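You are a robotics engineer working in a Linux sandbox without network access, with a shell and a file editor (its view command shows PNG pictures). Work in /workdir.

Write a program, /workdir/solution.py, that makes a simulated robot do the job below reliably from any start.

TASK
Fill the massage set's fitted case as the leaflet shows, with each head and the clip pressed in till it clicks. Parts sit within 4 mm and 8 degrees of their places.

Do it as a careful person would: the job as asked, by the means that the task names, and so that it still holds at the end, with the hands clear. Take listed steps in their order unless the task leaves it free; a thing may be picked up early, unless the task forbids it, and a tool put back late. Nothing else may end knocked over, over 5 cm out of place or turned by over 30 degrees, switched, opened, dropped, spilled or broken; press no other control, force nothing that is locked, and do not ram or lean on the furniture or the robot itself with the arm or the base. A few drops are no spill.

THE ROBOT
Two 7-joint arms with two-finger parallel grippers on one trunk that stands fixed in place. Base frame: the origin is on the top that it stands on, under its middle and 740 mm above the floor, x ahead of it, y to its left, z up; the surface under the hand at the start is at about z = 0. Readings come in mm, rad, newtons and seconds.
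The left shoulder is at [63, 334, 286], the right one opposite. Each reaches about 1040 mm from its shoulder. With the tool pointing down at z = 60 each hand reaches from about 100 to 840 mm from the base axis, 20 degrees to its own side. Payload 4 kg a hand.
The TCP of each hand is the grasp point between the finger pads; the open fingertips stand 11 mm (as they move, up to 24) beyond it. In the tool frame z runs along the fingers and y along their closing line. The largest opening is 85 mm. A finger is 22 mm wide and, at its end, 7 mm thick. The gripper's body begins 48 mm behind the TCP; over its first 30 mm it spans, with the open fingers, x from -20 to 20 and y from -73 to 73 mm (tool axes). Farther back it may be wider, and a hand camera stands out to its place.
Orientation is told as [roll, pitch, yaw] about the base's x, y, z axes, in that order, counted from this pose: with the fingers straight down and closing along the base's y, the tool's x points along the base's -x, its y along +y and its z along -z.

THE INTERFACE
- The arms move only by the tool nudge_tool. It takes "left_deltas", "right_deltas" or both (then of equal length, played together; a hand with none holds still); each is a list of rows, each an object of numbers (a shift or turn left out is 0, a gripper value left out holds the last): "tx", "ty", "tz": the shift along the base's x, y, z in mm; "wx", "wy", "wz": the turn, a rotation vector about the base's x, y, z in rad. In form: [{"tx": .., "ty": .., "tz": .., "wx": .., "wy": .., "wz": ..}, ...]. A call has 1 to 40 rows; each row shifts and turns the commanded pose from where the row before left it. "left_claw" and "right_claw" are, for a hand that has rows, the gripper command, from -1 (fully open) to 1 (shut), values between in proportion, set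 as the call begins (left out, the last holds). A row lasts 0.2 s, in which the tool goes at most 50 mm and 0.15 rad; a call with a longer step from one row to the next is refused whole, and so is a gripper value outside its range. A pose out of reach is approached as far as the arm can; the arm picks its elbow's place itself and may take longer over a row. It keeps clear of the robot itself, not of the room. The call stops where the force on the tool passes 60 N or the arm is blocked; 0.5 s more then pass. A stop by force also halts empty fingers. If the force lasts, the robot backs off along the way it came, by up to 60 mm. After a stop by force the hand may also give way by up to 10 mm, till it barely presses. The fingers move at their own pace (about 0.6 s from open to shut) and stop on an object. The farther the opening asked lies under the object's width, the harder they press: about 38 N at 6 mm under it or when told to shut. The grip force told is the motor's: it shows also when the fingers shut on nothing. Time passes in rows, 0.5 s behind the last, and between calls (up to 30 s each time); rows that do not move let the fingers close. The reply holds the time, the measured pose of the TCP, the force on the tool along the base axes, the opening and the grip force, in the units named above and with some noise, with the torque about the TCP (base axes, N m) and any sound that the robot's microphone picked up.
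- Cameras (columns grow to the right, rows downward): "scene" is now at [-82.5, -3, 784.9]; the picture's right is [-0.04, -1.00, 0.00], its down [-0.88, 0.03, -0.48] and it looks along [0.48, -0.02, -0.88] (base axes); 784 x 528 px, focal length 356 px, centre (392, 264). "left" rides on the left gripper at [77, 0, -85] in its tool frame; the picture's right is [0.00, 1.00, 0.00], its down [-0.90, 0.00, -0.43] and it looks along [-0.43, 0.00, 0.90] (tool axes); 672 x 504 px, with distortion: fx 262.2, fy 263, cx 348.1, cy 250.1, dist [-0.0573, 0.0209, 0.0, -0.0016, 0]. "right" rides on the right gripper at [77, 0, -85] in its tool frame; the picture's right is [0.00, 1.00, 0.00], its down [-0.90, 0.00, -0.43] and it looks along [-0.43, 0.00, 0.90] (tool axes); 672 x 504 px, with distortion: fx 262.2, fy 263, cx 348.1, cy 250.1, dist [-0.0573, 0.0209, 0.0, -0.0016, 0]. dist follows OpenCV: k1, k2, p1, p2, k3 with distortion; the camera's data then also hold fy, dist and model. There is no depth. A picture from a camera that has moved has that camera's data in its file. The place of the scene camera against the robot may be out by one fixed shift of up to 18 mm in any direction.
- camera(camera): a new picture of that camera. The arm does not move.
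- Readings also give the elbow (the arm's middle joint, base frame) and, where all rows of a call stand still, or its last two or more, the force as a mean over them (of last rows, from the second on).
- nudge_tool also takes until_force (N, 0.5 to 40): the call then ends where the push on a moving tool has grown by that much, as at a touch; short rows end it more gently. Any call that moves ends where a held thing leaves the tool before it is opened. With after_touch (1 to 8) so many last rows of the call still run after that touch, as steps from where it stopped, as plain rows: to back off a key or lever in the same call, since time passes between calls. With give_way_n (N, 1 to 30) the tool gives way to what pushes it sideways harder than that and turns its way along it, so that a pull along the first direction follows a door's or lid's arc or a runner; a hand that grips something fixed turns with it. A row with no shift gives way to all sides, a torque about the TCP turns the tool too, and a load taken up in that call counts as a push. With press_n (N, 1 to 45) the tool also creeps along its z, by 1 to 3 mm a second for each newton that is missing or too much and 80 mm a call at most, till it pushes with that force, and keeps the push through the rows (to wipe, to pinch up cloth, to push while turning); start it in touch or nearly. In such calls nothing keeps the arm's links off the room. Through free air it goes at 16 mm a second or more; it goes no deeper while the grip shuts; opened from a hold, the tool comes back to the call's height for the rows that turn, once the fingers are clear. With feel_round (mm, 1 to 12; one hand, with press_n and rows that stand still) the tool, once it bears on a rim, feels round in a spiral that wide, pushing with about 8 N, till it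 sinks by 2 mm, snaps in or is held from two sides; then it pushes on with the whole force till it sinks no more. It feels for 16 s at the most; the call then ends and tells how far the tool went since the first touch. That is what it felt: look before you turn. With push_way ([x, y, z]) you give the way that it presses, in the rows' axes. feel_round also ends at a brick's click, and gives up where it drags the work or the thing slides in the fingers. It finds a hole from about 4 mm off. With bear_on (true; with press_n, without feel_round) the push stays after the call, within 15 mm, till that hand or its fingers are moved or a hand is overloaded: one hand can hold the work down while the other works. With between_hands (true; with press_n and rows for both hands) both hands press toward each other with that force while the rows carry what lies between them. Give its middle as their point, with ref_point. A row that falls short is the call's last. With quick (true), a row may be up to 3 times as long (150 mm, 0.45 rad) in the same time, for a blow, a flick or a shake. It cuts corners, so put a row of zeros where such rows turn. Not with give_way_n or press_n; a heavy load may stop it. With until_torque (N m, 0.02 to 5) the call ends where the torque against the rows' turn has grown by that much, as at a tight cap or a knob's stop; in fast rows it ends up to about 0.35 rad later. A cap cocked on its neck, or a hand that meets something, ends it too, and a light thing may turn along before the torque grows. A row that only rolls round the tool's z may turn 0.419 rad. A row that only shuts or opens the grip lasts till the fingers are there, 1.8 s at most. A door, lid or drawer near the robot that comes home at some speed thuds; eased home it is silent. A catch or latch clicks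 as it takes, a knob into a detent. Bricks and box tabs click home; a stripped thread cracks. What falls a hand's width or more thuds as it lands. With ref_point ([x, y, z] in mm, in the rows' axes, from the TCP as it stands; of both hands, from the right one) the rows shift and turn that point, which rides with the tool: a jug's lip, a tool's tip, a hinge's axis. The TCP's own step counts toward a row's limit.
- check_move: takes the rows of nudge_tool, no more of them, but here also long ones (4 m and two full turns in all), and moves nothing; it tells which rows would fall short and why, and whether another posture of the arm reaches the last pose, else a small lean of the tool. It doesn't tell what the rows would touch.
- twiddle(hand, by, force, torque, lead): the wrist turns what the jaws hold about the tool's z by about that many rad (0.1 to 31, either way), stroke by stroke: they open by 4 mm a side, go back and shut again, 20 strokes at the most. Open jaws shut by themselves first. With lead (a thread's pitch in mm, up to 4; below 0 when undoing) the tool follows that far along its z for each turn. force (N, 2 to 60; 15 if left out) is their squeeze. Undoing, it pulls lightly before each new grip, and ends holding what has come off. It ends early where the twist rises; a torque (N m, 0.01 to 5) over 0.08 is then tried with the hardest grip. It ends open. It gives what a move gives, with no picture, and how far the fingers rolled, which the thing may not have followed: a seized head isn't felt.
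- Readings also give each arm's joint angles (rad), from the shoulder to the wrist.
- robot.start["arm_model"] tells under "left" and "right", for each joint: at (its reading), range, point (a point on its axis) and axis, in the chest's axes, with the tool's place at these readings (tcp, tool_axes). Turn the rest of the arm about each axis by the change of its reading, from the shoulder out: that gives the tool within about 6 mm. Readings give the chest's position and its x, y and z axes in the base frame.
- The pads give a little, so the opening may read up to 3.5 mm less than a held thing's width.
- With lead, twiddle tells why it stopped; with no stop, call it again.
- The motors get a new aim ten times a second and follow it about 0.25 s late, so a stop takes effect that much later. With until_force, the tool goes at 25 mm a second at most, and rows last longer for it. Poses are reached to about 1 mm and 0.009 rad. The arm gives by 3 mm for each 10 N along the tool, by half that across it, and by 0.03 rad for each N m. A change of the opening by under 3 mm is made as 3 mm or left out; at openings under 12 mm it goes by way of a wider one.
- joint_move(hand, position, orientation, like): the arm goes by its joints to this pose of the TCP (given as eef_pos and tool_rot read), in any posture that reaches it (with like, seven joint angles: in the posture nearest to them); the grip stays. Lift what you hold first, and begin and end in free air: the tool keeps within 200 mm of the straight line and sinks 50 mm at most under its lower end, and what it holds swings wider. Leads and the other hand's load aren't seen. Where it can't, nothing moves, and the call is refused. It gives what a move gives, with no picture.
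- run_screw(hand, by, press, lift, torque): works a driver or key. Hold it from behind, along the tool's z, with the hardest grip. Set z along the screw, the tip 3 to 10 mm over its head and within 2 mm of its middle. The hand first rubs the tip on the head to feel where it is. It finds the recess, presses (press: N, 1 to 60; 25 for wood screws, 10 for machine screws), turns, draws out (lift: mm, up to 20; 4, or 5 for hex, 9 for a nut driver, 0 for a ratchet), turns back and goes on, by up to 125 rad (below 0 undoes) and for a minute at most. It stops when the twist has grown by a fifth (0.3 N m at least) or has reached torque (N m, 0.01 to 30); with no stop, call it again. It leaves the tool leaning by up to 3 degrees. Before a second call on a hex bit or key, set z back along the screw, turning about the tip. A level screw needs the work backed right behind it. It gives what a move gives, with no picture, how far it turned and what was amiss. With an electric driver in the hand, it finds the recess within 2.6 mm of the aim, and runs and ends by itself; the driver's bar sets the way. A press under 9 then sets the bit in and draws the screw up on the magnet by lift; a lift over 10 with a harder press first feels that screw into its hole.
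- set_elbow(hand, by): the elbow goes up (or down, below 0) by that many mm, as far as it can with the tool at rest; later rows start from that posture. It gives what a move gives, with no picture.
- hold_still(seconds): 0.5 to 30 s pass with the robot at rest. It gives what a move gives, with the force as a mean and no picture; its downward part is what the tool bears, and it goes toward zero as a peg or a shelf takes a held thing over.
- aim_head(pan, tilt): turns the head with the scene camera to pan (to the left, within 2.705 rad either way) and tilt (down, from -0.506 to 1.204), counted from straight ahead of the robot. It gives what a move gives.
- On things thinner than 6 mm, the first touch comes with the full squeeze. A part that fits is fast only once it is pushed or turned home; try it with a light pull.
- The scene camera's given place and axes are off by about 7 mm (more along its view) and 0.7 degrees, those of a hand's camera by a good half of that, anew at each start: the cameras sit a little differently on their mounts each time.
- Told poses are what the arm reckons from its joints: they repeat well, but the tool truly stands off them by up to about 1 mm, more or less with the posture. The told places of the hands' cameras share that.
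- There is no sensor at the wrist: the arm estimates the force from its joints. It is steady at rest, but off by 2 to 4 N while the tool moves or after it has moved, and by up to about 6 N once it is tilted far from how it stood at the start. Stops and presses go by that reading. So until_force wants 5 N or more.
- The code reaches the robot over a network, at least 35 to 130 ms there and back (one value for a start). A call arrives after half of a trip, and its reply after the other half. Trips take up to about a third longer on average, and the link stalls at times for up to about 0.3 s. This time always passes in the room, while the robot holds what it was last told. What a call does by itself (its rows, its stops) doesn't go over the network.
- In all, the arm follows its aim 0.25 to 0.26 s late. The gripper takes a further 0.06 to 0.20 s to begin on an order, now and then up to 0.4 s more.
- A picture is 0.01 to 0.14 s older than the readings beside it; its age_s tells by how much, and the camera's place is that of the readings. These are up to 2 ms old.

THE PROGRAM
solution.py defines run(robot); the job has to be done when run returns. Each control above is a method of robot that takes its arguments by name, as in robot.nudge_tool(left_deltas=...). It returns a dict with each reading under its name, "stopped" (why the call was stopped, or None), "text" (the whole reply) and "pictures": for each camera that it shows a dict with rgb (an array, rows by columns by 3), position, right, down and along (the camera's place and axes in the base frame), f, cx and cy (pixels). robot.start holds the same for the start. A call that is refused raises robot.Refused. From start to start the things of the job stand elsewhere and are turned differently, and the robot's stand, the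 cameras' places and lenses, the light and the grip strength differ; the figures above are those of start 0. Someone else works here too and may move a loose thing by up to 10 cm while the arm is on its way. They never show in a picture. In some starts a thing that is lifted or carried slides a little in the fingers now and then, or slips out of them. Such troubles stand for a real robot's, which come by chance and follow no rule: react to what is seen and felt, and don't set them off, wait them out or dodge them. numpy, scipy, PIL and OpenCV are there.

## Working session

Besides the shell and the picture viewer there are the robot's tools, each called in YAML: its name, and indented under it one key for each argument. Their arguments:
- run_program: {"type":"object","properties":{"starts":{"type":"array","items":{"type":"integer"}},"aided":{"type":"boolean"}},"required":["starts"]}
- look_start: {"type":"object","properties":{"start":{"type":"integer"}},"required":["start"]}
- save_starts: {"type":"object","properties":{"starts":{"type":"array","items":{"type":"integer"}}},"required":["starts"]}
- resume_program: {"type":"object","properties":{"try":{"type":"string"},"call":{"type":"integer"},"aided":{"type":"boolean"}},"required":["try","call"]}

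Start 0 reads:
clock: 0.0
left_eef_pos: [540.9, -49.5, 343.3]
left_tool_rot: [-0.002, -0.002, -0.002]
left_force: [0.0, 0.0, 0.0]
left_moment: [0.0, 0.0, 0.0]
left_finger_gap: 85.1
left_grasp_force: 0.1
left_joint angles: [0.604, 0.836, -0.264, 0.483, 0.201, 1.833, 2.414]
left_elbow: [318.9, 158.0, 569.1]
right_eef_pos: [384.9, -494.9, 335.3]
right_tool_rot: [0.0, 0.0, 0.0]
right_force: [0.0, 0.0, 0.0]
right_moment: [0.0, 0.0, 0.0]
right_finger_gap: 85.1
right_grasp_force: 0.0
right_joint angles: [0.023, 0.136, 0.579, 1.641, -0.075, 1.389, -2.576]
right_elbow: [120.1, -334.9, 701.9]
chest position: [-0.1, 0.1, 285.8]
chest axes: [[1.0, 0.0, 0.0], [0.0, 1.0, 0.0], [0.0, 0.0, 1.0]]
head pan, tilt: [-0.038, 1.07]
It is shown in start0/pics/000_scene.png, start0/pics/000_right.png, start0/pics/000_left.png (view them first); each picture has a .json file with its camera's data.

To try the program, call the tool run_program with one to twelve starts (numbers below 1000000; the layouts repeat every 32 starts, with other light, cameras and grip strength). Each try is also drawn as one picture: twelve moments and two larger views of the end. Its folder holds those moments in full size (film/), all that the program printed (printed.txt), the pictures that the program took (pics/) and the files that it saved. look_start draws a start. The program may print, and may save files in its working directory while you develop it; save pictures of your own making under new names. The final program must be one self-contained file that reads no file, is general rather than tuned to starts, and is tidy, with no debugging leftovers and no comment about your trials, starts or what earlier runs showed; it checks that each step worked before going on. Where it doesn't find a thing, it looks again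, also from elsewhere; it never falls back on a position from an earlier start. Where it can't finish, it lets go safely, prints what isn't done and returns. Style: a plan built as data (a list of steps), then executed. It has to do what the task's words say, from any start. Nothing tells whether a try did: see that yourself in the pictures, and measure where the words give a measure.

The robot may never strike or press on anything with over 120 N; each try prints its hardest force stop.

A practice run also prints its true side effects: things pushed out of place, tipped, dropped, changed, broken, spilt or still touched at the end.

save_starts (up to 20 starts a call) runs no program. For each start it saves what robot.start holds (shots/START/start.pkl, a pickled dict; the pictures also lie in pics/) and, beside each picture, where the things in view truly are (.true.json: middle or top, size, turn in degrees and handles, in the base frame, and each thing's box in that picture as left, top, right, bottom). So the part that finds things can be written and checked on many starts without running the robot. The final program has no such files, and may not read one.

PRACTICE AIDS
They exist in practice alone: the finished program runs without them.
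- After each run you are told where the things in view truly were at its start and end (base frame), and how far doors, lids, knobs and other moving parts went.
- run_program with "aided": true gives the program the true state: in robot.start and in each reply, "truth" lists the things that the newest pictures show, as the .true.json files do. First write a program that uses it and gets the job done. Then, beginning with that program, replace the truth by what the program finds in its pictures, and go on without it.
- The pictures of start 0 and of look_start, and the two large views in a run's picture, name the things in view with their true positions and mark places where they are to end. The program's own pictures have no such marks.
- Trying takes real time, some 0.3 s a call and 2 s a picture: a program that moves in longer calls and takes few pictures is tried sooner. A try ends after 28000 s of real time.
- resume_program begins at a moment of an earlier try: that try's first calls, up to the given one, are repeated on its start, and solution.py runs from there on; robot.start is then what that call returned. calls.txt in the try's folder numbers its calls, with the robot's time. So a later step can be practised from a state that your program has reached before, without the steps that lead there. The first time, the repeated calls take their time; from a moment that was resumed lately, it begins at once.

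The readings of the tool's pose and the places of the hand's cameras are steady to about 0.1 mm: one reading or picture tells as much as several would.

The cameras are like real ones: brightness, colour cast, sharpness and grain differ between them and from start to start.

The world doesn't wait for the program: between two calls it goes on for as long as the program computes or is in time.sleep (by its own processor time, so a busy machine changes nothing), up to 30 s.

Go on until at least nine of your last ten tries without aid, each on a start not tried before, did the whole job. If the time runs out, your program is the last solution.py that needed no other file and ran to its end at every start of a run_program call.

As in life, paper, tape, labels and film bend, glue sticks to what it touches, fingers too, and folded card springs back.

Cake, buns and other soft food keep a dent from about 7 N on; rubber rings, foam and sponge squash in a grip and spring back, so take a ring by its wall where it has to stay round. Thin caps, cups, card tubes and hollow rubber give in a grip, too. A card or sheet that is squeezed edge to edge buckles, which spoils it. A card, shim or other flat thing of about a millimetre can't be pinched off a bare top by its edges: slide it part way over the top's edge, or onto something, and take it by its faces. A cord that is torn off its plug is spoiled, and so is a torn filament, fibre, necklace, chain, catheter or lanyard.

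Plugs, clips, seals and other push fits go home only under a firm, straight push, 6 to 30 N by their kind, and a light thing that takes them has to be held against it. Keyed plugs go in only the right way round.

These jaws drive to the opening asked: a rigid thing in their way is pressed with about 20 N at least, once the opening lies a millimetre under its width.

```bash
cd /workdir; ls -laR . | head -50; cat start0/pics/*.json; nproc; python3 -V
```

```text
.:
total 16
drwxr-xr-x  4 agent agent 4096 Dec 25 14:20 .
drwxr-xr-x 22 root  root  4096 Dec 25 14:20 ..
drwxr-xr-x  2 agent agent 4096 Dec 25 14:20 pics
drwxr-xr-x  3 agent agent 4096 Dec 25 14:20 start0

./pics:
total 8
drwxr-xr-x 2 agent agent 4096 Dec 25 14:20 .
drwxr-xr-x 4 agent agent 4096 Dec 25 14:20 ..

./start0:
total 12
drwxr-xr-x 3 agent agent 4096 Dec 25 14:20 .
drwxr-xr-x 4 agent agent 4096 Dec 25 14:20 ..
drwxr-xr-x 2 agent agent 4096 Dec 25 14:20 pics

./start0/pics:
total 1612
drwxr-xr-x 2 agent agent   4096 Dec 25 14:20 .
drwxr-xr-x 3 agent agent   4096 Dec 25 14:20 ..
-rw-r--r-- 1 agent agent    270 Jan  1  1970 000_left.json
-rw-r--r-- 1 agent agent 528027 Jan  1  1970 000_left.png
-rw-r--r-- 1 agent agent    265 Jan  1  1970 000_right.json
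-rw-r--r-- 1 agent agent 525441 Jan  1  1970 000_right.png
-rw-r--r-- 1 agent agent    194 Jan  1  1970 000_scene.json
-rw-r--r-- 1 agent agent 573263 Jan  1  1970 000_scene.png
{"position": [464.4, -48.9, 427.4], "right": [0.0033, 1.0, -0.0011], "down": [0.9024, -0.0026, 0.4307], "along": [0.4307, -0.0025, -0.9024], "f": 262.2, "cx": 348.1, "cy": 250.1, "fy": 263.0, "dist": [-0.0573, 0.0209, 0.0, -0.0016, 0], "model": "radial", "age_s": 0.034}{"position": [308.4, -495.5, 420.5], "right": [0.001, 1.0, 0.0005], "down": [0.9033, -0.0011, 0.4292], "along": [0.4292, 0.0, -0.9033], "f": 262.2, "cx": 348.1, "cy": 250.1, "fy": 263.0, "dist": [-0.0573, 0.0209, 0.0, -0.0016, 0], "model": "radial", "age_s": 0.017}{"position": [-82.5, -3.0, 784.9], "right": [-0.039, -0.9992, 0.0], "down": [-0.8769, 0.0343, -0.4795], "along": [0.4791, -0.0187, -0.8776], "f": 355.8, "cx": 392.0, "cy": 264.0, "age_s": 0.018}2
Python 3.13.15
```

View /workdir/start0/pics/000_scene.png

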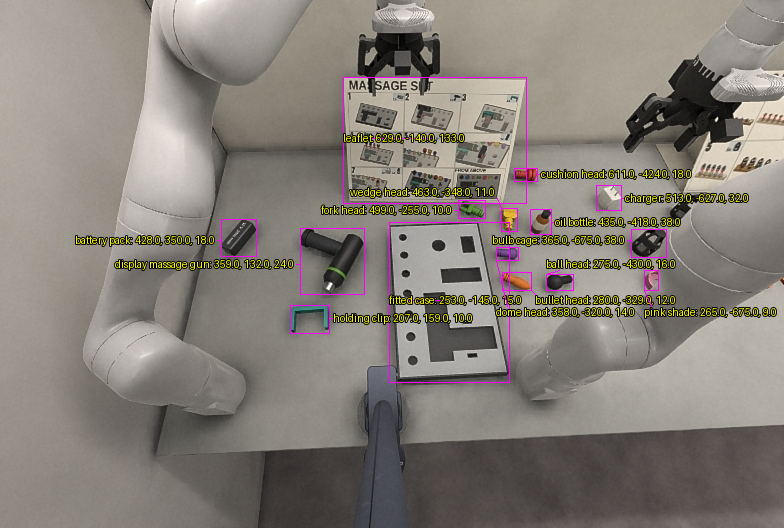

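View /workdir/start0/pics/000_right.png

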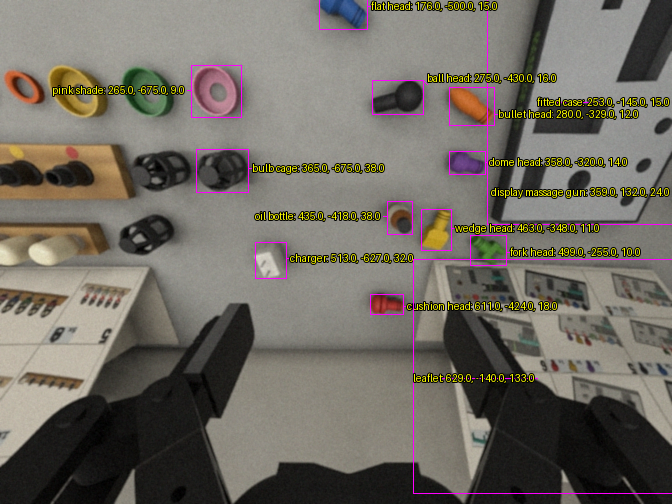

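View /workdir/start0/pics/000_left.png

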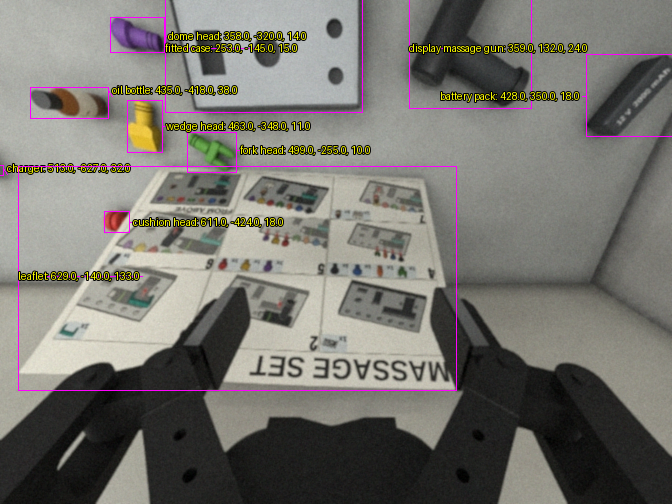

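save_starts:
  starts: [0,1,2,3,4,5,6,7,8,9,10,11,12,13,14,15]

```text
shots/0: start.pkl, pics/000_scene.true.json, pics/000_right.true.json, pics/000_left.true.json
shots/1: start.pkl, pics/000_scene.true.json, pics/000_right.true.json, pics/000_left.true.json
shots/2: start.pkl, pics/000_scene.true.json, pics/000_right.true.json, pics/000_left.true.json
shots/3: start.pkl, pics/000_scene.true.json, pics/000_right.true.json, pics/000_left.true.json
shots/4: start.pkl, pics/000_scene.true.json, pics/000_right.true.json, pics/000_left.true.json
shots/5: start.pkl, pics/000_scene.true.json, pics/000_right.true.json, pics/000_left.true.json
shots/6: start.pkl, pics/000_scene.true.json, pics/000_right.true.json, pics/000_left.true.json
shots/7: start.pkl, pics/000_scene.true.json, pics/000_right.true.json, pics/000_left.true.json
shots/8: start.pkl, pics/000_scene.true.json, pics/000_right.true.json, pics/000_left.true.json
shots/9: start.pkl, pics/000_scene.true.json, pics/000_right.true.json, pics/000_left.true.json
shots/10: start.pkl, pics/000_scene.true.json, pics/000_right.true.json, pics/000_left.true.json
shots/11: start.pkl, pics/000_scene.true.json, pics/000_right.true.json, pics/000_left.true.json
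shots/12: start.pkl, pics/000_scene.true.json, pics/000_right.true.json, pics/000_left.true.json
shots/13: start.pkl, pics/000_scene.true.json, pics/000_right.true.json, pics/000_left.true.json
shots/14: start.pkl, pics/000_scene.true.json, pics/000_right.true.json, pics/000_left.true.json
shots/15: start.pkl, pics/000_scene.true.json, pics/000_right.true.json, pics/000_left.true.json
```

look_start:
  start: 1

```text
clock: 0.0
left_eef_pos: [538.8, 71.0, 297.6]
left_tool_rot: [0.0, 0.0, 0.0]
left_force: [0.0, 0.0, 0.0]
left_moment: [0.0, 0.0, 0.0]
left_finger_gap: 85.3
left_grasp_force: 0.1
left_joint angles: [0.265, 0.628, -0.469, 1.072, 0.271, 1.499, 2.468]
left_elbow: [298.1, 272.0, 628.1]
right_eef_pos: [459.6, -432.8, 330.5]
right_tool_rot: [-0.002, 0.0, 0.0]
right_force: [0.0, 0.0, 0.0]
right_moment: [0.0, 0.0, 0.0]
right_finger_gap: 85.3
right_grasp_force: 0.1
right_joint angles: [0.565, 0.396, 1.208, 1.522, -0.37, 1.477, -2.492]
right_elbow: [207.0, -247.9, 672.2]
chest position: [0.0, -0.1, 285.7]
chest axes: [[1.0, -0.0002, 0.0], [0.0002, 1.0, 0.0], [0.0, 0.0, 1.0]]
head pan, tilt: [-0.052, 1.082]
pictures: runs/002_start1/pics/000_scene.png, runs/002_start1/pics/000_right.png, runs/002_start1/pics/000_left.png
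```

```bash
cd /workdir; cat shots/0/pics/000_scene.true.json; echo; python3 -c "
import pickle
d=pickle.load(open('shots/0/start.pkl','rb'))
for k,v in d.items():
    if k!='pictures': print(k, ':', v)
print({k:{a:(b if a!='rgb' else b.shape) for a,b in v.items()} for k,v in d['pictures'].items()})
"; pip list 2>/dev/null; free -g
```

```text
{"time_s": 0.0, "things": [{"name": "fitted case", "centre": [253.0, -145.0, 15.0], "size": [380.0, 230.0, 30.0], "yaw": 1.0, "tilt": 0, "foot_top_z": [0.0, 30.0], "box": [389, 222, 509, 382]}, {"name": "display massage gun", "centre": [359.0, 132.0, 24.0], "size": [155.0, 144.0, 48.0], "yaw": 154.0, "tilt": 0, "foot_top_z": [0.0, 48.0], "box": [300, 228, 364, 294]}, {"name": "battery pack", "centre": [428.0, 350.0, 18.0], "size": [35.0, 92.0, 35.0], "yaw": 61.0, "tilt": 0, "foot_top_z": [0.0, 35.0], "box": [221, 219, 256, 256]}, {"name": "charger", "centre": [513.0, -627.0, 32.0], "size": [45.0, 29.0, 64.0], "yaw": 15.0, "tilt": 0, "foot_top_z": [0.0, 64.0], "box": [596, 185, 621, 210]}, {"name": "oil bottle", "centre": [435.0, -418.0, 38.0], "size": [32.0, 32.0, 75.0], "yaw": 86.0, "tilt": 0, "foot_top_z": [0.0, 75.0], "box": [530, 209, 551, 234]}, {"name": "ball head", "centre": [275.0, -430.0, 16.0], "size": [38.0, 38.0, 66.0], "yaw": -76.0, "tilt": 78, "foot_top_z": [-9.0, 41.0], "box": [546, 274, 573, 290]}, {"name": "flat head", "centre": [176.0, -500.0, 15.0], "size": [36.0, 36.0, 52.0], "yaw": 58.0, "tilt": 78, "foot_top_z": [-8.0, 38.0]}, {"name": "bullet head", "centre": [280.0, -329.0, 12.0], "size": [24.0, 24.0, 68.0], "yaw": 60.0, "tilt": 90, "foot_top_z": [0.0, 24.0], "box": [502, 272, 531, 290]}, {"name": "fork head", "centre": [499.0, -255.0, 10.0], "size": [36.0, 20.0, 66.0], "yaw": 146.0, "tilt": 91, "foot_top_z":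 [-1.0, 21.0], "box": [458, 200, 485, 218]}, {"name": "cushion head", "centre": [611.0, -424.0, 18.0], "size": [35.0, 35.0, 58.0], "yaw": 84.0, "tilt": 90, "foot_top_z": [0.0, 35.0], "box": [514, 168, 537, 181]}, {"name": "wedge head", "centre": [463.0, -348.0, 11.0], "size": [34.0, 22.0, 66.0], "yaw": 76.0, "tilt": 90, "foot_top_z": [0.0, 22.0], "box": [501, 208, 517, 231]}, {"name": "dome head", "centre": [358.0, -320.0, 14.0], "size": [30.0, 30.0, 51.0], "yaw": 77.0, "tilt": 81, "foot_top_z": [-5.0, 32.0], "box": [496, 247, 518, 260]}, {"name": "holding clip", "centre": [207.0, 159.0, 10.0], "size": [82.0, 20.0, 54.0], "yaw": 92.0, "tilt": 90, "foot_top_z": [0.0, 20.0], "box": [290, 305, 329, 333]}, {"name": "leaflet", "centre": [629.0, -140.0, 133.0], "size": [420.0, 193.0, 265.0], "yaw": -93.0, "tilt": 0, "foot_top_z": [0.0, 265.0], "box": [343, 77, 526, 203]}, {"name": "bulb cage", "centre": [365.0, -675.0, 38.0], "size": [51.0, 51.0, 76.0], "yaw": -90.0, "tilt": 0, "foot_top_z": [0.0, 76.0], "box": [631, 229, 666, 257]}, {"name": "pink shade", "centre": [265.0, -675.0, 9.0], "size": [58.0, 58.0, 17.0], "yaw": -90.0, "tilt": 0, "foot_top_z": [0.0, 17.0], "box": [644, 270, 658, 290]}]}
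stopped : None
text : clock: 0.0
left_eef_pos: [540.9, -49.5, 343.3]
left_tool_rot: [-0.002, -0.002, -0.002]
left_force: [0.0, 0.0, 0.0]
left_moment: [0.0, 0.0, 0.0]
left_finger_gap: 85.1
left_grasp_force: 0.1
left_joint angles: [0.604, 0.836, -0.264, 0.483, 0.201, 1.833, 2.414]
left_elbow: [318.9, 158.0, 569.1]
right_eef_pos: [384.9, -494.9, 335.3]
right_tool_rot: [0.0, 0.0, 0.0]
right_force: [0.0, 0.0, 0.0]
right_moment: [0.0, 0.0, 0.0]
right_finger_gap: 85.1
right_grasp_force: 0.0
right_joint angles: [0.023, 0.136, 0.579, 1.641, -0.075, 1.389, -2.576]
right_elbow: [120.1, -334.9, 701.9]
chest position: [-0.1, 0.1, 285.8]
chest axes: [[1.0, 0.0, 0.0], [0.0, 1.0, 0.0], [0.0, 0.0, 1.0]]
head pan, tilt: [-0.038, 1.07]
clock : 0.0
left_eef_pos : [540.9, -49.5, 343.3]
left_tool_rot : [-0.002, -0.002, -0.002]
left_force : [0.0, 0.0, 0.0]
left_moment : [0.0, 0.0, 0.0]
left_finger_gap : 85.1
left_grasp_force : 0.1
left_joint angles : [0.604, 0.836, -0.264, 0.483, 0.201, 1.833, 2.414]
left_elbow : [318.9, 158.0, 569.1]
right_eef_pos : [384.9, -494.9, 335.3]
right_tool_rot : [0.0, 0.0, 0.0]
right_force : [0.0, 0.0, 0.0]
right_moment : [0.0, 0.0, 0.0]
right_finger_gap : 85.1
right_grasp_force : 0.0
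right_joint angles : [0.023, 0.136, 0.579, 1.641, -0.075, 1.389, -2.576]
right_elbow : [120.1, -334.9, 701.9]
chest position : [-0.1, 0.1, 285.8]
chest axes : [[1.0, 0.0, 0.0], [0.0, 1.0, 0.0], [0.0, 0.0, 1.0]]
head pan, tilt : [-0.038, 1.07]
arm_model : {'left': {'at': [0.60406, 0.83549, -0.26337, 0.48328, 0.20071, 1.83329, 2.41379], 'range': [[-3.05433, 3.05433], [-2.19911, 2.19911], [-3.05433, 3.05433], [0.03491, 2.53073], [-3.05433, 3.05433], [-2.04204, 2.04204], [-3.05433, 3.05433]], 'point': [[60.0, 330.0, -128.3], [63.1, 334.4, 0.0], [195.1, 251.1, 141.2], [319.1, 158.0, 283.5], [464.7, 19.5, 339.2], [540.8, -48.8, 366.9], [540.8, -49.2, 199.5]], 'axis': [[0.0, 0.0, -1.0], [0.5679, 0.8231, 0.0], [0.6104, -0.4212, 0.6708], [0.6921, 0.6955, -0.193], [0.7195, -0.6434, 0.2613], [0.6667, 0.7453, -0.0006], [0.001, -0.0017, -1.0]], 'slides': [False, False, False, False, False, False, False], 'tcp': [541.0, -49.5, 57.4], 'tool_axes': [[-1.0, 0.002, -0.001], [0.002, 1.0, -0.0017], [0.001, -0.0017, -1.0]]}, 'right': {'at': [0.02339, 0.13526, 0.57893, 1.63974, -0.07522, 1.38911, -2.57611], 'range': [[-3.05433, 3.05433], [-2.19911, 2.19911], [-3.05433, 3.05433], [0.03491, 2.53073], [-3.05433, 3.05433], [-2.04204, 2.04204], [-3.05433, 3.05433]], 'point': [[60.0, -330.0, -128.3], [60.1, -335.4, 0.0], [88.6, -341.1, 208.5], [120.4, -335.0, 416.5], [296.8, -439.4, 378.3], [384.9, -495.0, 359.1], [385.0, -494.8, 191.7]], 'axis': [[0.0, 0.0, 1.0], [-0.0233, 0.9997, 0.0], [-0.1349, -0.0031, -0.9909], [0.5225, 0.8494, -0.0738], [-0.8306, 0.5266, 0.181], [0.5355, 0.8445, 0.0], [0.0002, -0.0001, 1.0]], 'slides': [False, False, False, False, False, False, False], 'tcp': [384.9, -494.8, 49.6], 'tool_axes': [[-1.0, -0.0004, 0.0002], [-0.0004, 1.0, 0.0001], [-0.0002, 0.0001, -1.0]]}}
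{'scene': {'position': array([-82.5,  -3. , 784.9]), 'right': array([-0.039 , -0.9992,  0.    ]), 'down': array([-0.8769,  0.0343, -0.4795]), 'along': array([ 0.4791, -0.0187, -0.8776]), 'f': 355.8, 'cx': 392.0, 'cy': 264.0, 'age_s': 0.018, 'rgb': (528, 784, 3)}, 'right': {'position': array([ 308.4, -495.5,  420.5]), 'right': array([1.e-03, 1.e+00, 5.e-04]), 'down': array([ 0.9033, -0.0011,  0.4292]), 'along': array([ 0.4292,  0.    , -0.9033]), 'f': 262.2, 'cx': 348.1, 'cy': 250.1, 'fy': 263.0, 'dist': array([-0.0573,  0.0209,  0.    , -0.0016,  0.    ]), 'model': 'radial', 'age_s': 0.017, 'rgb': (504, 672, 3)}, 'left': {'position': array([464.4, -48.9, 427.4]), 'right': array([ 0.0033,  1.    , -0.0011]), 'down': array([ 0.9024, -0.0026,  0.4307]), 'along': array([ 0.4307, -0.0025, -0.9024]), 'f': 262.2, 'cx': 348.1, 'cy': 250.1, 'fy': 263.0, 'dist': array([-0.0573,  0.0209,  0.    , -0.0016,  0.    ]), 'model': 'radial', 'age_s': 0.034, 'rgb': (504, 672, 3)}}
               total        used        free      shared  buff/cache   available
Mem:               3           0           3           0           0           3
Swap:              0           0           0
```

View /workdir/runs/002_start1/pics/000_scene.png

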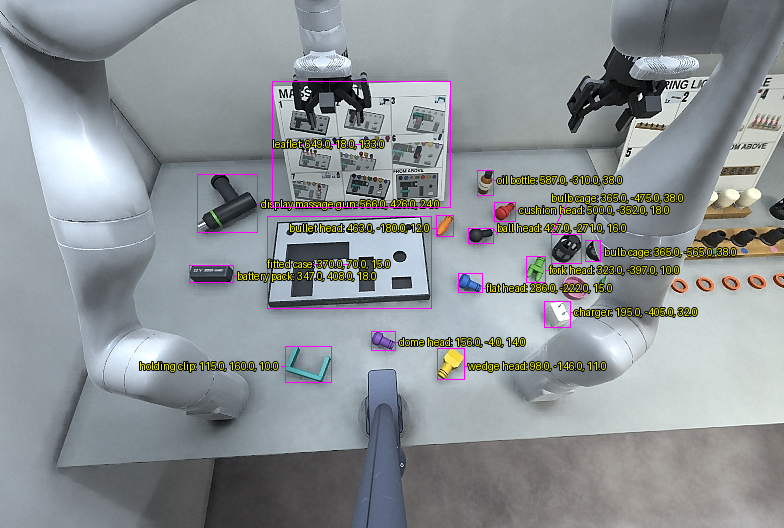

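save_starts:
  starts: [16,17,18,19,20,21]

```text
shots/16: start.pkl, pics/000_scene.true.json, pics/000_right.true.json, pics/000_left.true.json
shots/17: start.pkl, pics/000_scene.true.json, pics/000_right.true.json, pics/000_left.true.json
shots/18: start.pkl, pics/000_scene.true.json, pics/000_right.true.json, pics/000_left.true.json
shots/19: start.pkl, pics/000_scene.true.json, pics/000_right.true.json, pics/000_left.true.json
shots/20: start.pkl, pics/000_scene.true.json, pics/000_right.true.json, pics/000_left.true.json
shots/21: start.pkl, pics/000_scene.true.json, pics/000_right.true.json, pics/000_left.true.json
```

```bash
cd /workdir; mkdir -p tmp; cat > mont.py <<'E'
import sys,cv2,numpy as np
def montage(ims,cols,out,labels=None):
    h=max(i.shape[0] for i in ims); w=max(i.shape[1] for i in ims)
    rows=(len(ims)+cols-1)//cols
    M=np.zeros((rows*h,cols*w,3),np.uint8)
    for k,i in enumerate(ims):
        if i.ndim==2: i=np.dstack([i]*3)
        i=np.ascontiguousarray(i)
        if labels: cv2.putText(i,str(labels[k]),(4,16),0,0.55,(0,255,255),2)
        M[k//cols*h:k//cols*h+i.shape[0],k%cols*w:k%cols*w+i.shape[1]]=i
    cv2.imwrite(out,M)
E
python3 -c "
from mont import *
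import pickle
for g in range(2):
    ids=list(range(2+g*6,8+g*6))
    ims=[pickle.load(open(f'shots/{s}/start.pkl','rb'))['pictures']['scene']['rgb'][40:460,:,::-1] for s in ids]
    montage(ims,2,f'tmp/m{g}.png',ids)
"; python3 -c "import numpy,scipy,cv2,PIL;print(numpy.__version__,scipy.__version__,cv2.__version__,PIL.__version__)"; which gcc g++ cc
```

```text
2.3.5 1.16.1 4.12.0 12.3.0which: no gcc in (/usr/local/sbin:/usr/local/bin:/usr/sbin:/usr/bin:/sbin:/bin)
which: no g++ in (/usr/local/sbin:/usr/local/bin:/usr/sbin:/usr/bin:/sbin:/bin)
which: no cc in (/usr/local/sbin:/usr/local/bin:/usr/sbin:/usr/bin:/sbin:/bin)
```

View /workdir/tmp/m0.png

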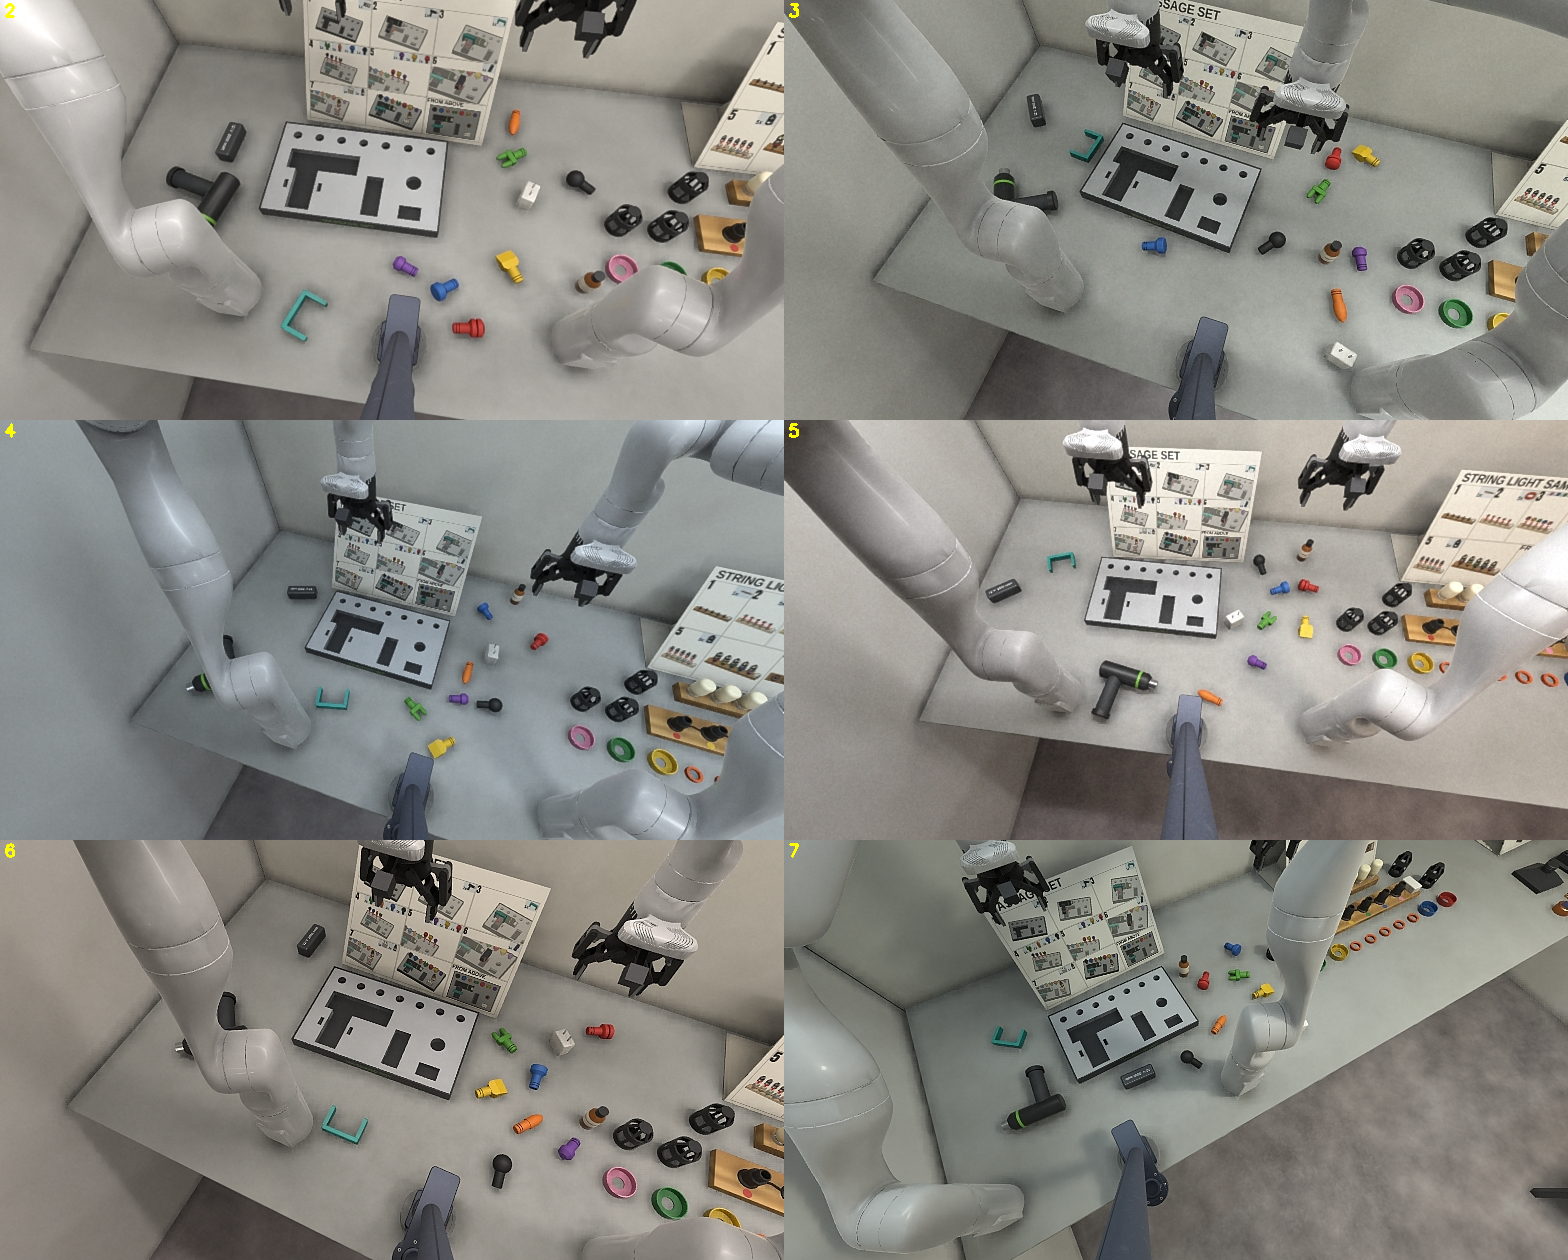

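```bash
cd /workdir; cat > truth.py <<'E'
import json,glob
def truth(s):
    T={}
    for c in ['scene','left','right']:
        for t in json.load(open(f'shots/{s}/pics/000_{c}.true.json'))['things']:
            T.setdefault(t['name'],t)
    return T
E
python3 -c "
from truth import *
import pickle
names=['fitted case','leaflet','display massage gun','battery pack','holding clip','charger','oil bottle']
for s in range(22):
    T=truth(s)
    d=pickle.load(open(f'shots/{s}/start.pkl','rb'))
    print(s,' | '.join('%s %4d %4d %4d'%(n.split()[-1][:4],*T[n]['centre'][:2],T[n]['yaw']) if n in T else n+' -' for n in names), d['head pan, tilt'], d['pictures']['scene']['position'], d['pictures']['scene']['f'])
print()
for s in range(22):
    T=truth(s)
    print(s,' | '.join('%s %4d %4d %4d'%(n[:4],*T[n+' head']['centre'][:2],T[n+' head']['yaw']) if n+' head' in T else n+' -' for n in ['ball','flat','bullet','fork','cushion','wedge','dome']))
for s in range(22):
    d=pickle.load(open(f'shots/{s}/start.pkl','rb'))
    print(s,d['left_eef_pos'],d['right_eef_pos'],d['left_tool_rot'],d['right_tool_rot'],d['arm_model']['left']['point'][0],d['chest position'], d['pictures']['left']['f'])
S=set()
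for s in range(22):
    for n,t in truth(s).items(): S.add((n,tuple(t['size']),t['tilt'],t['centre'][2]))
for x in sorted(S): print(x)
"
```

```text
0 case  253 -145    1 | leaf  629 -140  -93 | gun  359  132  154 | pack  428  350   61 | clip  207  159   92 | char  513 -627   15 | bott  435 -418   86 [-0.038, 1.07] [-82.5  -3.  784.9] 355.8
1 case  370   70  -90 | leaf  649   18  -90 | gun  566  426  125 | pack  347  408  177 | clip  115  160 -109 | char  195 -405 -170 | bott  587 -310 -146 [-0.052, 1.082] [-83.5  -4.  784. ] 356.3
2 case  346  140  -90 | leaf  581   78  -92 | gun  236  477  166 | pack  394  445   85 | clip   32  187  161 | char  348 -231  161 | bott  170 -349  -13 [0.15, 1.152] [-90.7  10.5 778.9] 405.2
3 case  382  188  -95 | leaf  640  173  -92 | gun  239  510   30 | pack  487  612  -55 | clip  425  435   -6 | char  103 -249   73 | bott  308 -198  -51 [0.318, 1.103] [-89.   23.4 782.4] 379.1
4 case  389  209  -90 | leaf  633  222  -88 | gun  153  612  133 | pack  470  505   19 | clip  164  264  -76 | char  427 -120    3 | bott  672 -167 -164 [0.311, 1.007] [-80.7  25.4 790. ] 310.6
5 case  384  136  -90 | leaf  631   94  -86 | gun   76  175 -101 | pack  343  596 -143 | clip  475  455  111 | char  327 -100  126 | bott  595 -309  -68 [0.126, 1.162] [-91.5   8.6 778.1] 297.6
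6 case  350  237  -87 | leaf  586  220  -90 | gun  189  611  127 | pack  517  533  -92 | clip  100  223  -89 | char  475 -145 -139 | bott  316 -244 -123 [0.405, 1.089] [-90.2  29.9 783.4] 388.6
7 case  370 -130  -90 | leaf  631 -146  -87 | gun  276  187   86 | pack  190  -90   -4 | clip  484  184 -127 | char  110 -570  168 | bott  444 -375   -3 [-0.51, 1.192] [-102.1  -32.3  776.2] 298.7
8 case  324  207  -91 | leaf  574  304  -85 | gun   72  481  177 | pack  426  593   26 | clip   73  205   27 | char  115   -4  108 | bott  234 -140  117 [0.368, 1.176] [-96.8  24.4 777.2] 295.6
9 case  397  163  -94 | leaf  649  144  -90 | gun  311  569  -87 | pack  466  479  160 | clip  312  420 -176 | char  454 -155  175 | bott  299 -325 -173 [0.271, 1.129] [-90.3  19.4 780.5] 300.2
10 case  320   55 -177 | leaf  642  133  -90 | gun  152  544  177 | pack  441  309  -12 | clip  206  294 -158 | char  540 -410   14 | bott  445 -209   75 [0.192, 1.154] [-91.3  13.3 778.8] 371.3
11 case  353  105  -91 | leaf  628  218  -90 | gun  280  468   40 | pack  432  467  175 | clip  448  352  -16 | char  370 -351  -70 | bott  270 -255   34 [0.244, 1.201] [-96.5  15.9 775.6] 299.4
12 case  388   72  -91 | leaf  640  110  -89 | gun  270  494  133 | pack  495  406  -23 | clip   72  179   65 | char  496 -161   85 | bott  416 -212  108 [0.265, 1.154] [-92.4  18.4 778.8] 339.6
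13 case  385   83  -93 | leaf  639   97  -88 | gun  316  403 -172 | pack  474  442  -61 | clip  106  194  132 | char  207 -359 -126 | bott  187 -261  152 [-0.099, 1.14] [-89.1  -7.1 779.7] 325.8
14 case  323  281  178 | leaf  636  170  -90 | gun  106  545  -86 | pack  459  474   75 | clip  445  608  106 | char  455 -298  -94 | bott  393   92  152 [0.379, 1.094] [-89.9  27.9 782.9] 363.7
15 case  394  170  -88 | leaf  643  134  -90 | gun  288  608   95 | pack  501  468  -48 | clip  175  255  -93 | char  170 -245   56 | bott  410 -124  171 [0.309, 1.047] [-84.   24.3 786.8] 398.3
16 case  380  105  -91 | leaf  633   38  -92 | gun  292  486  151 | pack  483  432  -34 | clip  107  220 -108 | char  319 -252   -8 | bott  449 -392   65 [0.171, 1.091] [-85.2  12.8 783.3] 380.6
17 case  278  122  180 | leaf  615   48  -94 | gun  247  460   23 | pack  538  391  -34 | clip  422  345 -105 | char  430 -280   42 | bott  117 -145 -163 [0.162, 1.201] [-95.4  10.6 775.6] 320.3
18 case  333  158  -95 | leaf  587  106  -88 | gun  236  558  141 | pack  411  527 -174 | clip   45  234    4 | char  408 -341 -124 | bott  549 -207 -138 [0.204, 1.134] [-89.8  14.5 780.1] 328.8
19 case  391  169  -87 | leaf  647  133  -90 | gun  154  517  -10 | pack  542  553  156 | clip  418  474   65 | char  125   19  -22 | bott  267 -110  137 [0.271, 1.079] [-85.9  20.5 784.2] 303.7
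20 case  367  -33  -91 | leaf  620  -35  -88 | gun  274  342  143 | pack  511  416  127 | clip  497  263  135 | char  312 -418 -179 | bott  518 -305  116 [0.075, 0.944] [-71.9   6.6 795.4] 372.8
21 case  375   88  -92 | leaf  623   78  -92 | gun  280  450   -6 | pack  442  357  116 | clip  651  374  -42 | char  159   -6  -29 | bott  143 -192  154 [0.079, 1.047] [-80.5   6.3 786.6] 301.1

0 ball  275 -430  -76 | flat  176 -500   58 | bull  280 -329   60 | fork  499 -255  146 | cush  611 -424   84 | wedg  463 -348   76 | dome  358 -320   77
1 ball  427 -271  -74 | flat  286 -222  -42 | bull  463 -180  -36 | fork  323 -397 -124 | cush  500 -352  -54 | wedg   98 -146   48 | dome  156   -4 -116
2 ball  403 -348 -118 | flat  123  -76  -53 | bull  548 -201   -7 | fork  453 -199 -147 | cush   52 -125   98 | wedg  186 -203  122 | dome  156    8 -110
3 ball  299  -77  140 | flat  212  173   83 | bull  205 -239   20 | fork  475 -158 -114 | cush  577 -177   -7 | wedg  612 -255  151 | dome  324 -269 -160
4 ball  276 -139  101 | flat  585  -81 -155 | bull  352  -66   -2 | fork  207   48  -30 | cush  519 -248  152 | wedg  133  -44 -135 | dome  267  -57  103
5 ball  539 -175 -158 | flat  454 -233   43 | bull   98  -51 -111 | fork  343 -196   53 | cush  472 -320 -105 | wedg  336 -307  -92 | dome  208 -171 -107
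6 ball  139 -102 -175 | flat  369 -117  162 | bull  260 -129  140 | fork  436  -27  144 | cush  547 -223  111 | wedg  300  -32   41 | dome  241 -219  -24
7 ball  165 -242 -152 | flat  448 -562  -58 | bull  225 -373  118 | fork  347 -523  151 | cush  378 -413  -45 | wedg  257 -552   -1 | dome  189 -488  -66
8 ball   69 -227   84 | flat  351 -149   15 | bull  423 -150   63 | fork  596   36  -62 | cush  514 -150 -135 | wedg  356 -236  -93 | dome  503   26  -77
9 ball  203 -110   97 | flat  406 -307  -33 | bull  398 -235   43 | fork  193  103  -70 | cush  666 -178   17 | wedg   61 -240  -71 | dome  357 -128  112
10 ball  307 -254 -120 | flat  462 -111  156 | bull  445 -360 -132 | fork  271 -138    9 | cush  609 -221   34 | wedg  161 -265  -63 | dome  514 -312   77
11 ball   89 -230    0 | flat  303 -149  -65 | bull  571 -133   96 | fork  449 -147  -74 | cush  440 -232  -91 | wedg  189 -251    1 | dome  158  -60   59
12 ball  271 -259  125 | flat  601 -348  -10 | bull  489 -311  -19 | fork  121  -63   83 | cush  117 -233  105 | wedg  372 -352   49 | dome  227  -53  -39
13 ball  325 -263   30 | flat  350 -180   -2 | bull  512 -169  162 | fork  419 -179  -80 | cush  380 -351   88 | wedg  210 -118  -89 | dome  417 -244   16
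14 ball  362 -131  157 | flat  509 -124   17 | bull  474 -215  151 | fork  315    6 -104 | cush  579 -172  -95 | wedg  218  -12 -121 | dome  267 -262  179
15 ball  140 -100   -6 | flat  413 -193 -179 | bull  240 -251 -110 | fork  483 -106    0 | cush  609 -187 -100 | wedg  280 -109  169 | dome  407 -262  177
16 ball  236 -312  -83 | flat  309 -167 -120 | bull  408 -156   39 | fork  199 -171  149 | cush  167  -26  -41 | wedg  561 -324  -49 | dome  359 -315 -168
17 ball  424  -79   49 | flat  553 -225   13 | bull  351 -366 -166 | fork  481 -411  -30 | cush  502 -318  120 | wedg  307 -140   98 | dome  426 -182   90
18 ball  421 -228   14 | flat  446 -154 -168 | bull   65 -182  -57 | fork  150  -46   -1 | cush  328 -220  174 | wedg  366 -110  103 | dome  313 -344 -170
19 ball  194 -195  -28 | flat  396  -94  113 | bull  449 -276   47 | fork  211   55 -106 | cush  410 -182   85 | wedg  257 -281  -21 | dome  533 -195 -115
20 ball  206 -432   23 | flat  458 -386  -52 | bull  525 -414  -63 | fork  648 -417  -60 | cush  290 -362 -168 | wedg  499 -549   40 | dome  248 -261  161
21 ball  204 -373  -45 | flat  556 -186  159 | bull  440 -184   59 | fork  173  188  -52 | cush  522 -420 -103 | wedg  244 -193  142 | dome  322 -231  150
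0 [540.9, -49.5, 343.3] [384.9, -494.9, 335.3] [-0.002, -0.002, -0.002] [0.0, 0.0, 0.0] [60.0, 330.0, -128.3] [-0.1, 0.1, 285.8] 262.2
1 [538.8, 71.0, 297.6] [459.6, -432.8, 330.5] [0.0, 0.0, 0.0] [-0.002, 0.0, 0.0] [60.0, 330.0, -128.3] [0.0, -0.1, 285.7] 262.2
2 [496.0, 222.1, 306.4] [425.2, -175.9, 346.9] [0.0, 0.0, 0.0] [0.0, -0.002, 0.0] [60.0, 330.0, -128.3] [-0.1, -0.0, 285.7] 262.2
3 [391.1, 241.3, 299.6] [374.8, -34.2, 270.4] [0.0, 0.0, 0.0] [0.0, 0.0, -0.002] [60.0, 330.0, -128.3] [0.1, -0.1, 285.8] 262.2
4 [468.8, 275.4, 310.4] [423.2, -179.6, 309.3] [0.0, -0.002, 0.0] [0.002, 0.0, 0.0] [60.0, 330.0, -128.3] [-0.0, 0.2, 285.9] 262.2
5 [414.7, 199.0, 327.0] [486.2, -242.8, 306.0] [0.0, 0.0, 0.0] [0.0, -0.002, -0.002] [60.0, 330.0, -128.3] [0.0, -0.0, 285.9] 262.2
6 [398.8, 229.3, 332.7] [441.4, -128.6, 274.5] [0.0, 0.0, 0.0] [0.0, 0.0, 0.0] [60.0, 330.0, -128.3] [-0.1, -0.0, 285.8] 262.2
7 [543.2, -19.7, 310.0] [404.0, -589.6, 322.7] [-0.002, 0.002, 0.003] [0.0, 0.0, 0.0] [60.0, 330.0, -128.3] [0.0, -0.1, 285.7] 262.2
8 [487.5, 318.8, 330.1] [363.1, -99.3, 345.5] [-0.002, 0.0, 0.002] [0.0, 0.0, 0.0] [60.0, 330.0, -128.3] [0.0, 0.2, 285.8] 262.2
9 [479.7, 254.8, 265.3] [436.9, -141.6, 287.6] [0.0, 0.0, 0.0] [0.0, 0.001, 0.0] [60.0, 330.0, -128.3] [0.3, 0.0, 285.7] 262.2
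10 [438.4, 138.7, 310.1] [484.1, -249.2, 328.5] [0.0, 0.0, 0.0] [-0.002, -0.002, -0.002] [60.0, 330.0, -128.3] [0.1, -0.1, 285.9] 262.2
11 [443.3, 123.0, 258.6] [485.1, -245.6, 325.1] [0.0, 0.0, 0.0] [0.0, -0.002, -0.002] [60.0, 330.0, -128.3] [0.1, 0.0, 285.6] 262.2
12 [454.2, 74.4, 351.3] [431.0, -331.6, 254.3] [0.002, 0.002, 0.002] [-0.002, -0.002, 0.0] [60.0, 330.0, -128.3] [0.1, 0.0, 285.8] 262.2
13 [540.0, 59.3, 354.8] [401.7, -366.1, 296.4] [0.0, 0.0, 0.0] [0.0, 0.0, -0.003] [60.0, 330.0, -128.3] [-0.1, -0.1, 285.9] 262.2
14 [440.2, 319.1, 280.1] [441.6, -128.2, 342.6] [0.0, -0.002, 0.0] [0.0, 0.0, 0.0] [60.0, 330.0, -128.3] [0.0, -0.1, 285.7] 262.2
15 [414.2, 199.1, 298.2] [479.3, -256.4, 249.4] [-0.002, -0.002, -0.002] [0.0, 0.0, 0.0] [60.0, 330.0, -128.3] [0.0, -0.1, 285.8] 262.2
16 [429.3, 165.7, 349.0] [423.9, -180.3, 337.0] [0.0, 0.0, 0.002] [-0.003, -0.003, 0.003] [60.0, 330.0, -128.3] [0.1, -0.0, 285.8] 262.2
17 [440.9, 131.0, 300.9] [458.6, -291.8, 310.6] [0.0, 0.0, -0.002] [0.0, 0.0, 0.0] [60.0, 330.0, -128.3] [-0.1, -0.0, 285.7] 262.2
18 [503.8, 203.9, 283.0] [411.3, -206.2, 347.9] [0.0, -0.002, 0.0] [0.002, -0.002, 0.002] [60.0, 330.0, -128.3] [-0.0, 0.0, 285.6] 262.2
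19 [486.8, 346.4, 270.2] [444.7, -116.6, 294.5] [0.0, 0.0, 0.0] [0.0, 0.0, 0.002] [60.0, 330.0, -128.3] [0.2, -0.1, 285.8] 262.2
20 [375.6, -20.6, 276.3] [373.5, -394.8, 328.6] [-0.002, 0.0, -0.002] [-0.002, 0.0, -0.001] [60.0, 330.0, -128.3] [-0.1, 0.0, 285.8] 262.2
21 [431.6, 158.6, 273.1] [432.6, -156.2, 352.8] [0.0, 0.0, -0.002] [0.0, 0.0, 0.0] [60.0, 330.0, -128.3] [-0.1, 0.1, 285.8] 262.2
('ball head', (38.0, 38.0, 66.0), 78, 16.0)
('battery pack', (35.0, 92.0, 35.0), 0, 18.0)
('bulb cage', (51.0, 51.0, 76.0), 0, 38.0)
('bullet head', (24.0, 24.0, 68.0), 90, 12.0)
('charger', (45.0, 29.0, 64.0), 0, 32.0)
('cushion head', (35.0, 35.0, 58.0), 90, 18.0)
('display massage gun', (155.0, 144.0, 48.0), 0, 24.0)
('dome head', (30.0, 30.0, 51.0), 81, 14.0)
('fitted case', (380.0, 230.0, 30.0), 0, 15.0)
('flat head', (36.0, 36.0, 52.0), 78, 15.0)
('fork head', (36.0, 20.0, 66.0), 91, 10.0)
('fork head', (36.0, 20.0, 66.0), 94, 10.0)
('holding clip', (82.0, 20.0, 54.0), 90, 10.0)
('leaflet', (420.0, 193.0, 265.0), 0, 133.0)
('oil bottle', (32.0, 32.0, 75.0), 0, 38.0)
('pink shade', (58.0, 58.0, 17.0), 0, 9.0)
('wedge head', (34.0, 22.0, 66.0), 90, 11.0)
```

```bash
cd /workdir; cat > base.py <<'E'
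import numpy as np, cv2, pickle, time
from scipy.spatial.transform import Rotation as Rot
R0=np.diag([-1.,1,-1])
def rotv(v): return Rot.from_rotvec(v).as_matrix()
def rpy2R(rpy): return Rot.from_euler('xyz',rpy).as_matrix()@R0
def R2rpy(R): return Rot.from_matrix(R@R0.T).as_euler('xyz')
class X:
    def __init__(s,robot):
        s.r=robot; s.last=robot.start; s.n=0; s.log=[]
    def pose(s,h): return np.array(s.last[h+'_eef_pos'],float), rpy2R(s.last[h+'_tool_rot'])
    def rows(s,h,p,R,v=45,w=0.14):
        p0,Ra=s.pose(h); d=np.array(p)-p0; rv=Rot.from_matrix(R@Ra.T).as_rotvec()
        n=max(1,int(np.ceil(max(np.linalg.norm(d)/v,np.linalg.norm(rv)/w))))
        return [dict(zip(['tx','ty','tz','wx','wy','wz'],map(float,np.r_[d,rv]/n)))]*n
    def go(s,h,p,R,claw=None,v=45,w=0.14,**k):
        rows=s.rows(h,p,R,v,w)
        if claw is not None: k[h+'_claw']=claw
        for i in range(0,len(rows),40):
            s.last=s.r.nudge_tool(**{h+'_deltas':rows[i:i+40]},**k)
            if s.last['stopped']: break
        q,Rq=s.pose(h)
        print('go',h,np.round(p,1),'err',np.round(q-p,1),np.round(Rot.from_matrix(Rq@R.T).as_rotvec(),3),'F',s.last[h+'_force'],'gap',s.last[h+'_finger_gap'],s.last['stopped'],'t',s.last['clock'])
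        return s.last
    def pic(s,c,name=None):
        r=s.r.camera(camera=c); p=r['pictures'][c]
        p=dict(p); p['reading']={k:v for k,v in r.items() if k not in('pictures',)}
        pickle.dump(p,open(f'p{s.n:03d}_{name or c}.pkl','wb')); s.n+=1
        return p
E
cat > exp1.py <<'E'
def run(robot):
    x=X(robot)
    print([m for m in dir(robot) if not m.startswith('_')])
    R=rpy2R([0,-np.radians(37.6),0])
    n=np.array([-.89,0,.454]); up=np.array([.454,0,.89]); foot=np.array([553,18,0.])
    x.go('left',[400,18,330],rpy2R([0,0,0]))
    print(x.last['text'], x.last.keys(), x.last['pictures'].keys())
    def view(u,v,d):
        cam=foot+up*v+np.array([0,u,0])+n*d
        x.go('left',cam-R@np.array([77,0,-85.]),R)
        x.pic('left')
    view(0,170,300)
    for v in (215,130,50):
        for u in (135,0,-135):
            view(u,v+25,150)
    x.go('left',[400,18,330],rpy2R([0,0,0]))
    x.go('left',[430,70,200],rpy2R([0,np.radians(25.4),0])); x.pic('left')
E
cat base.py exp1.py > solution.py
```

```text
(no output)
```

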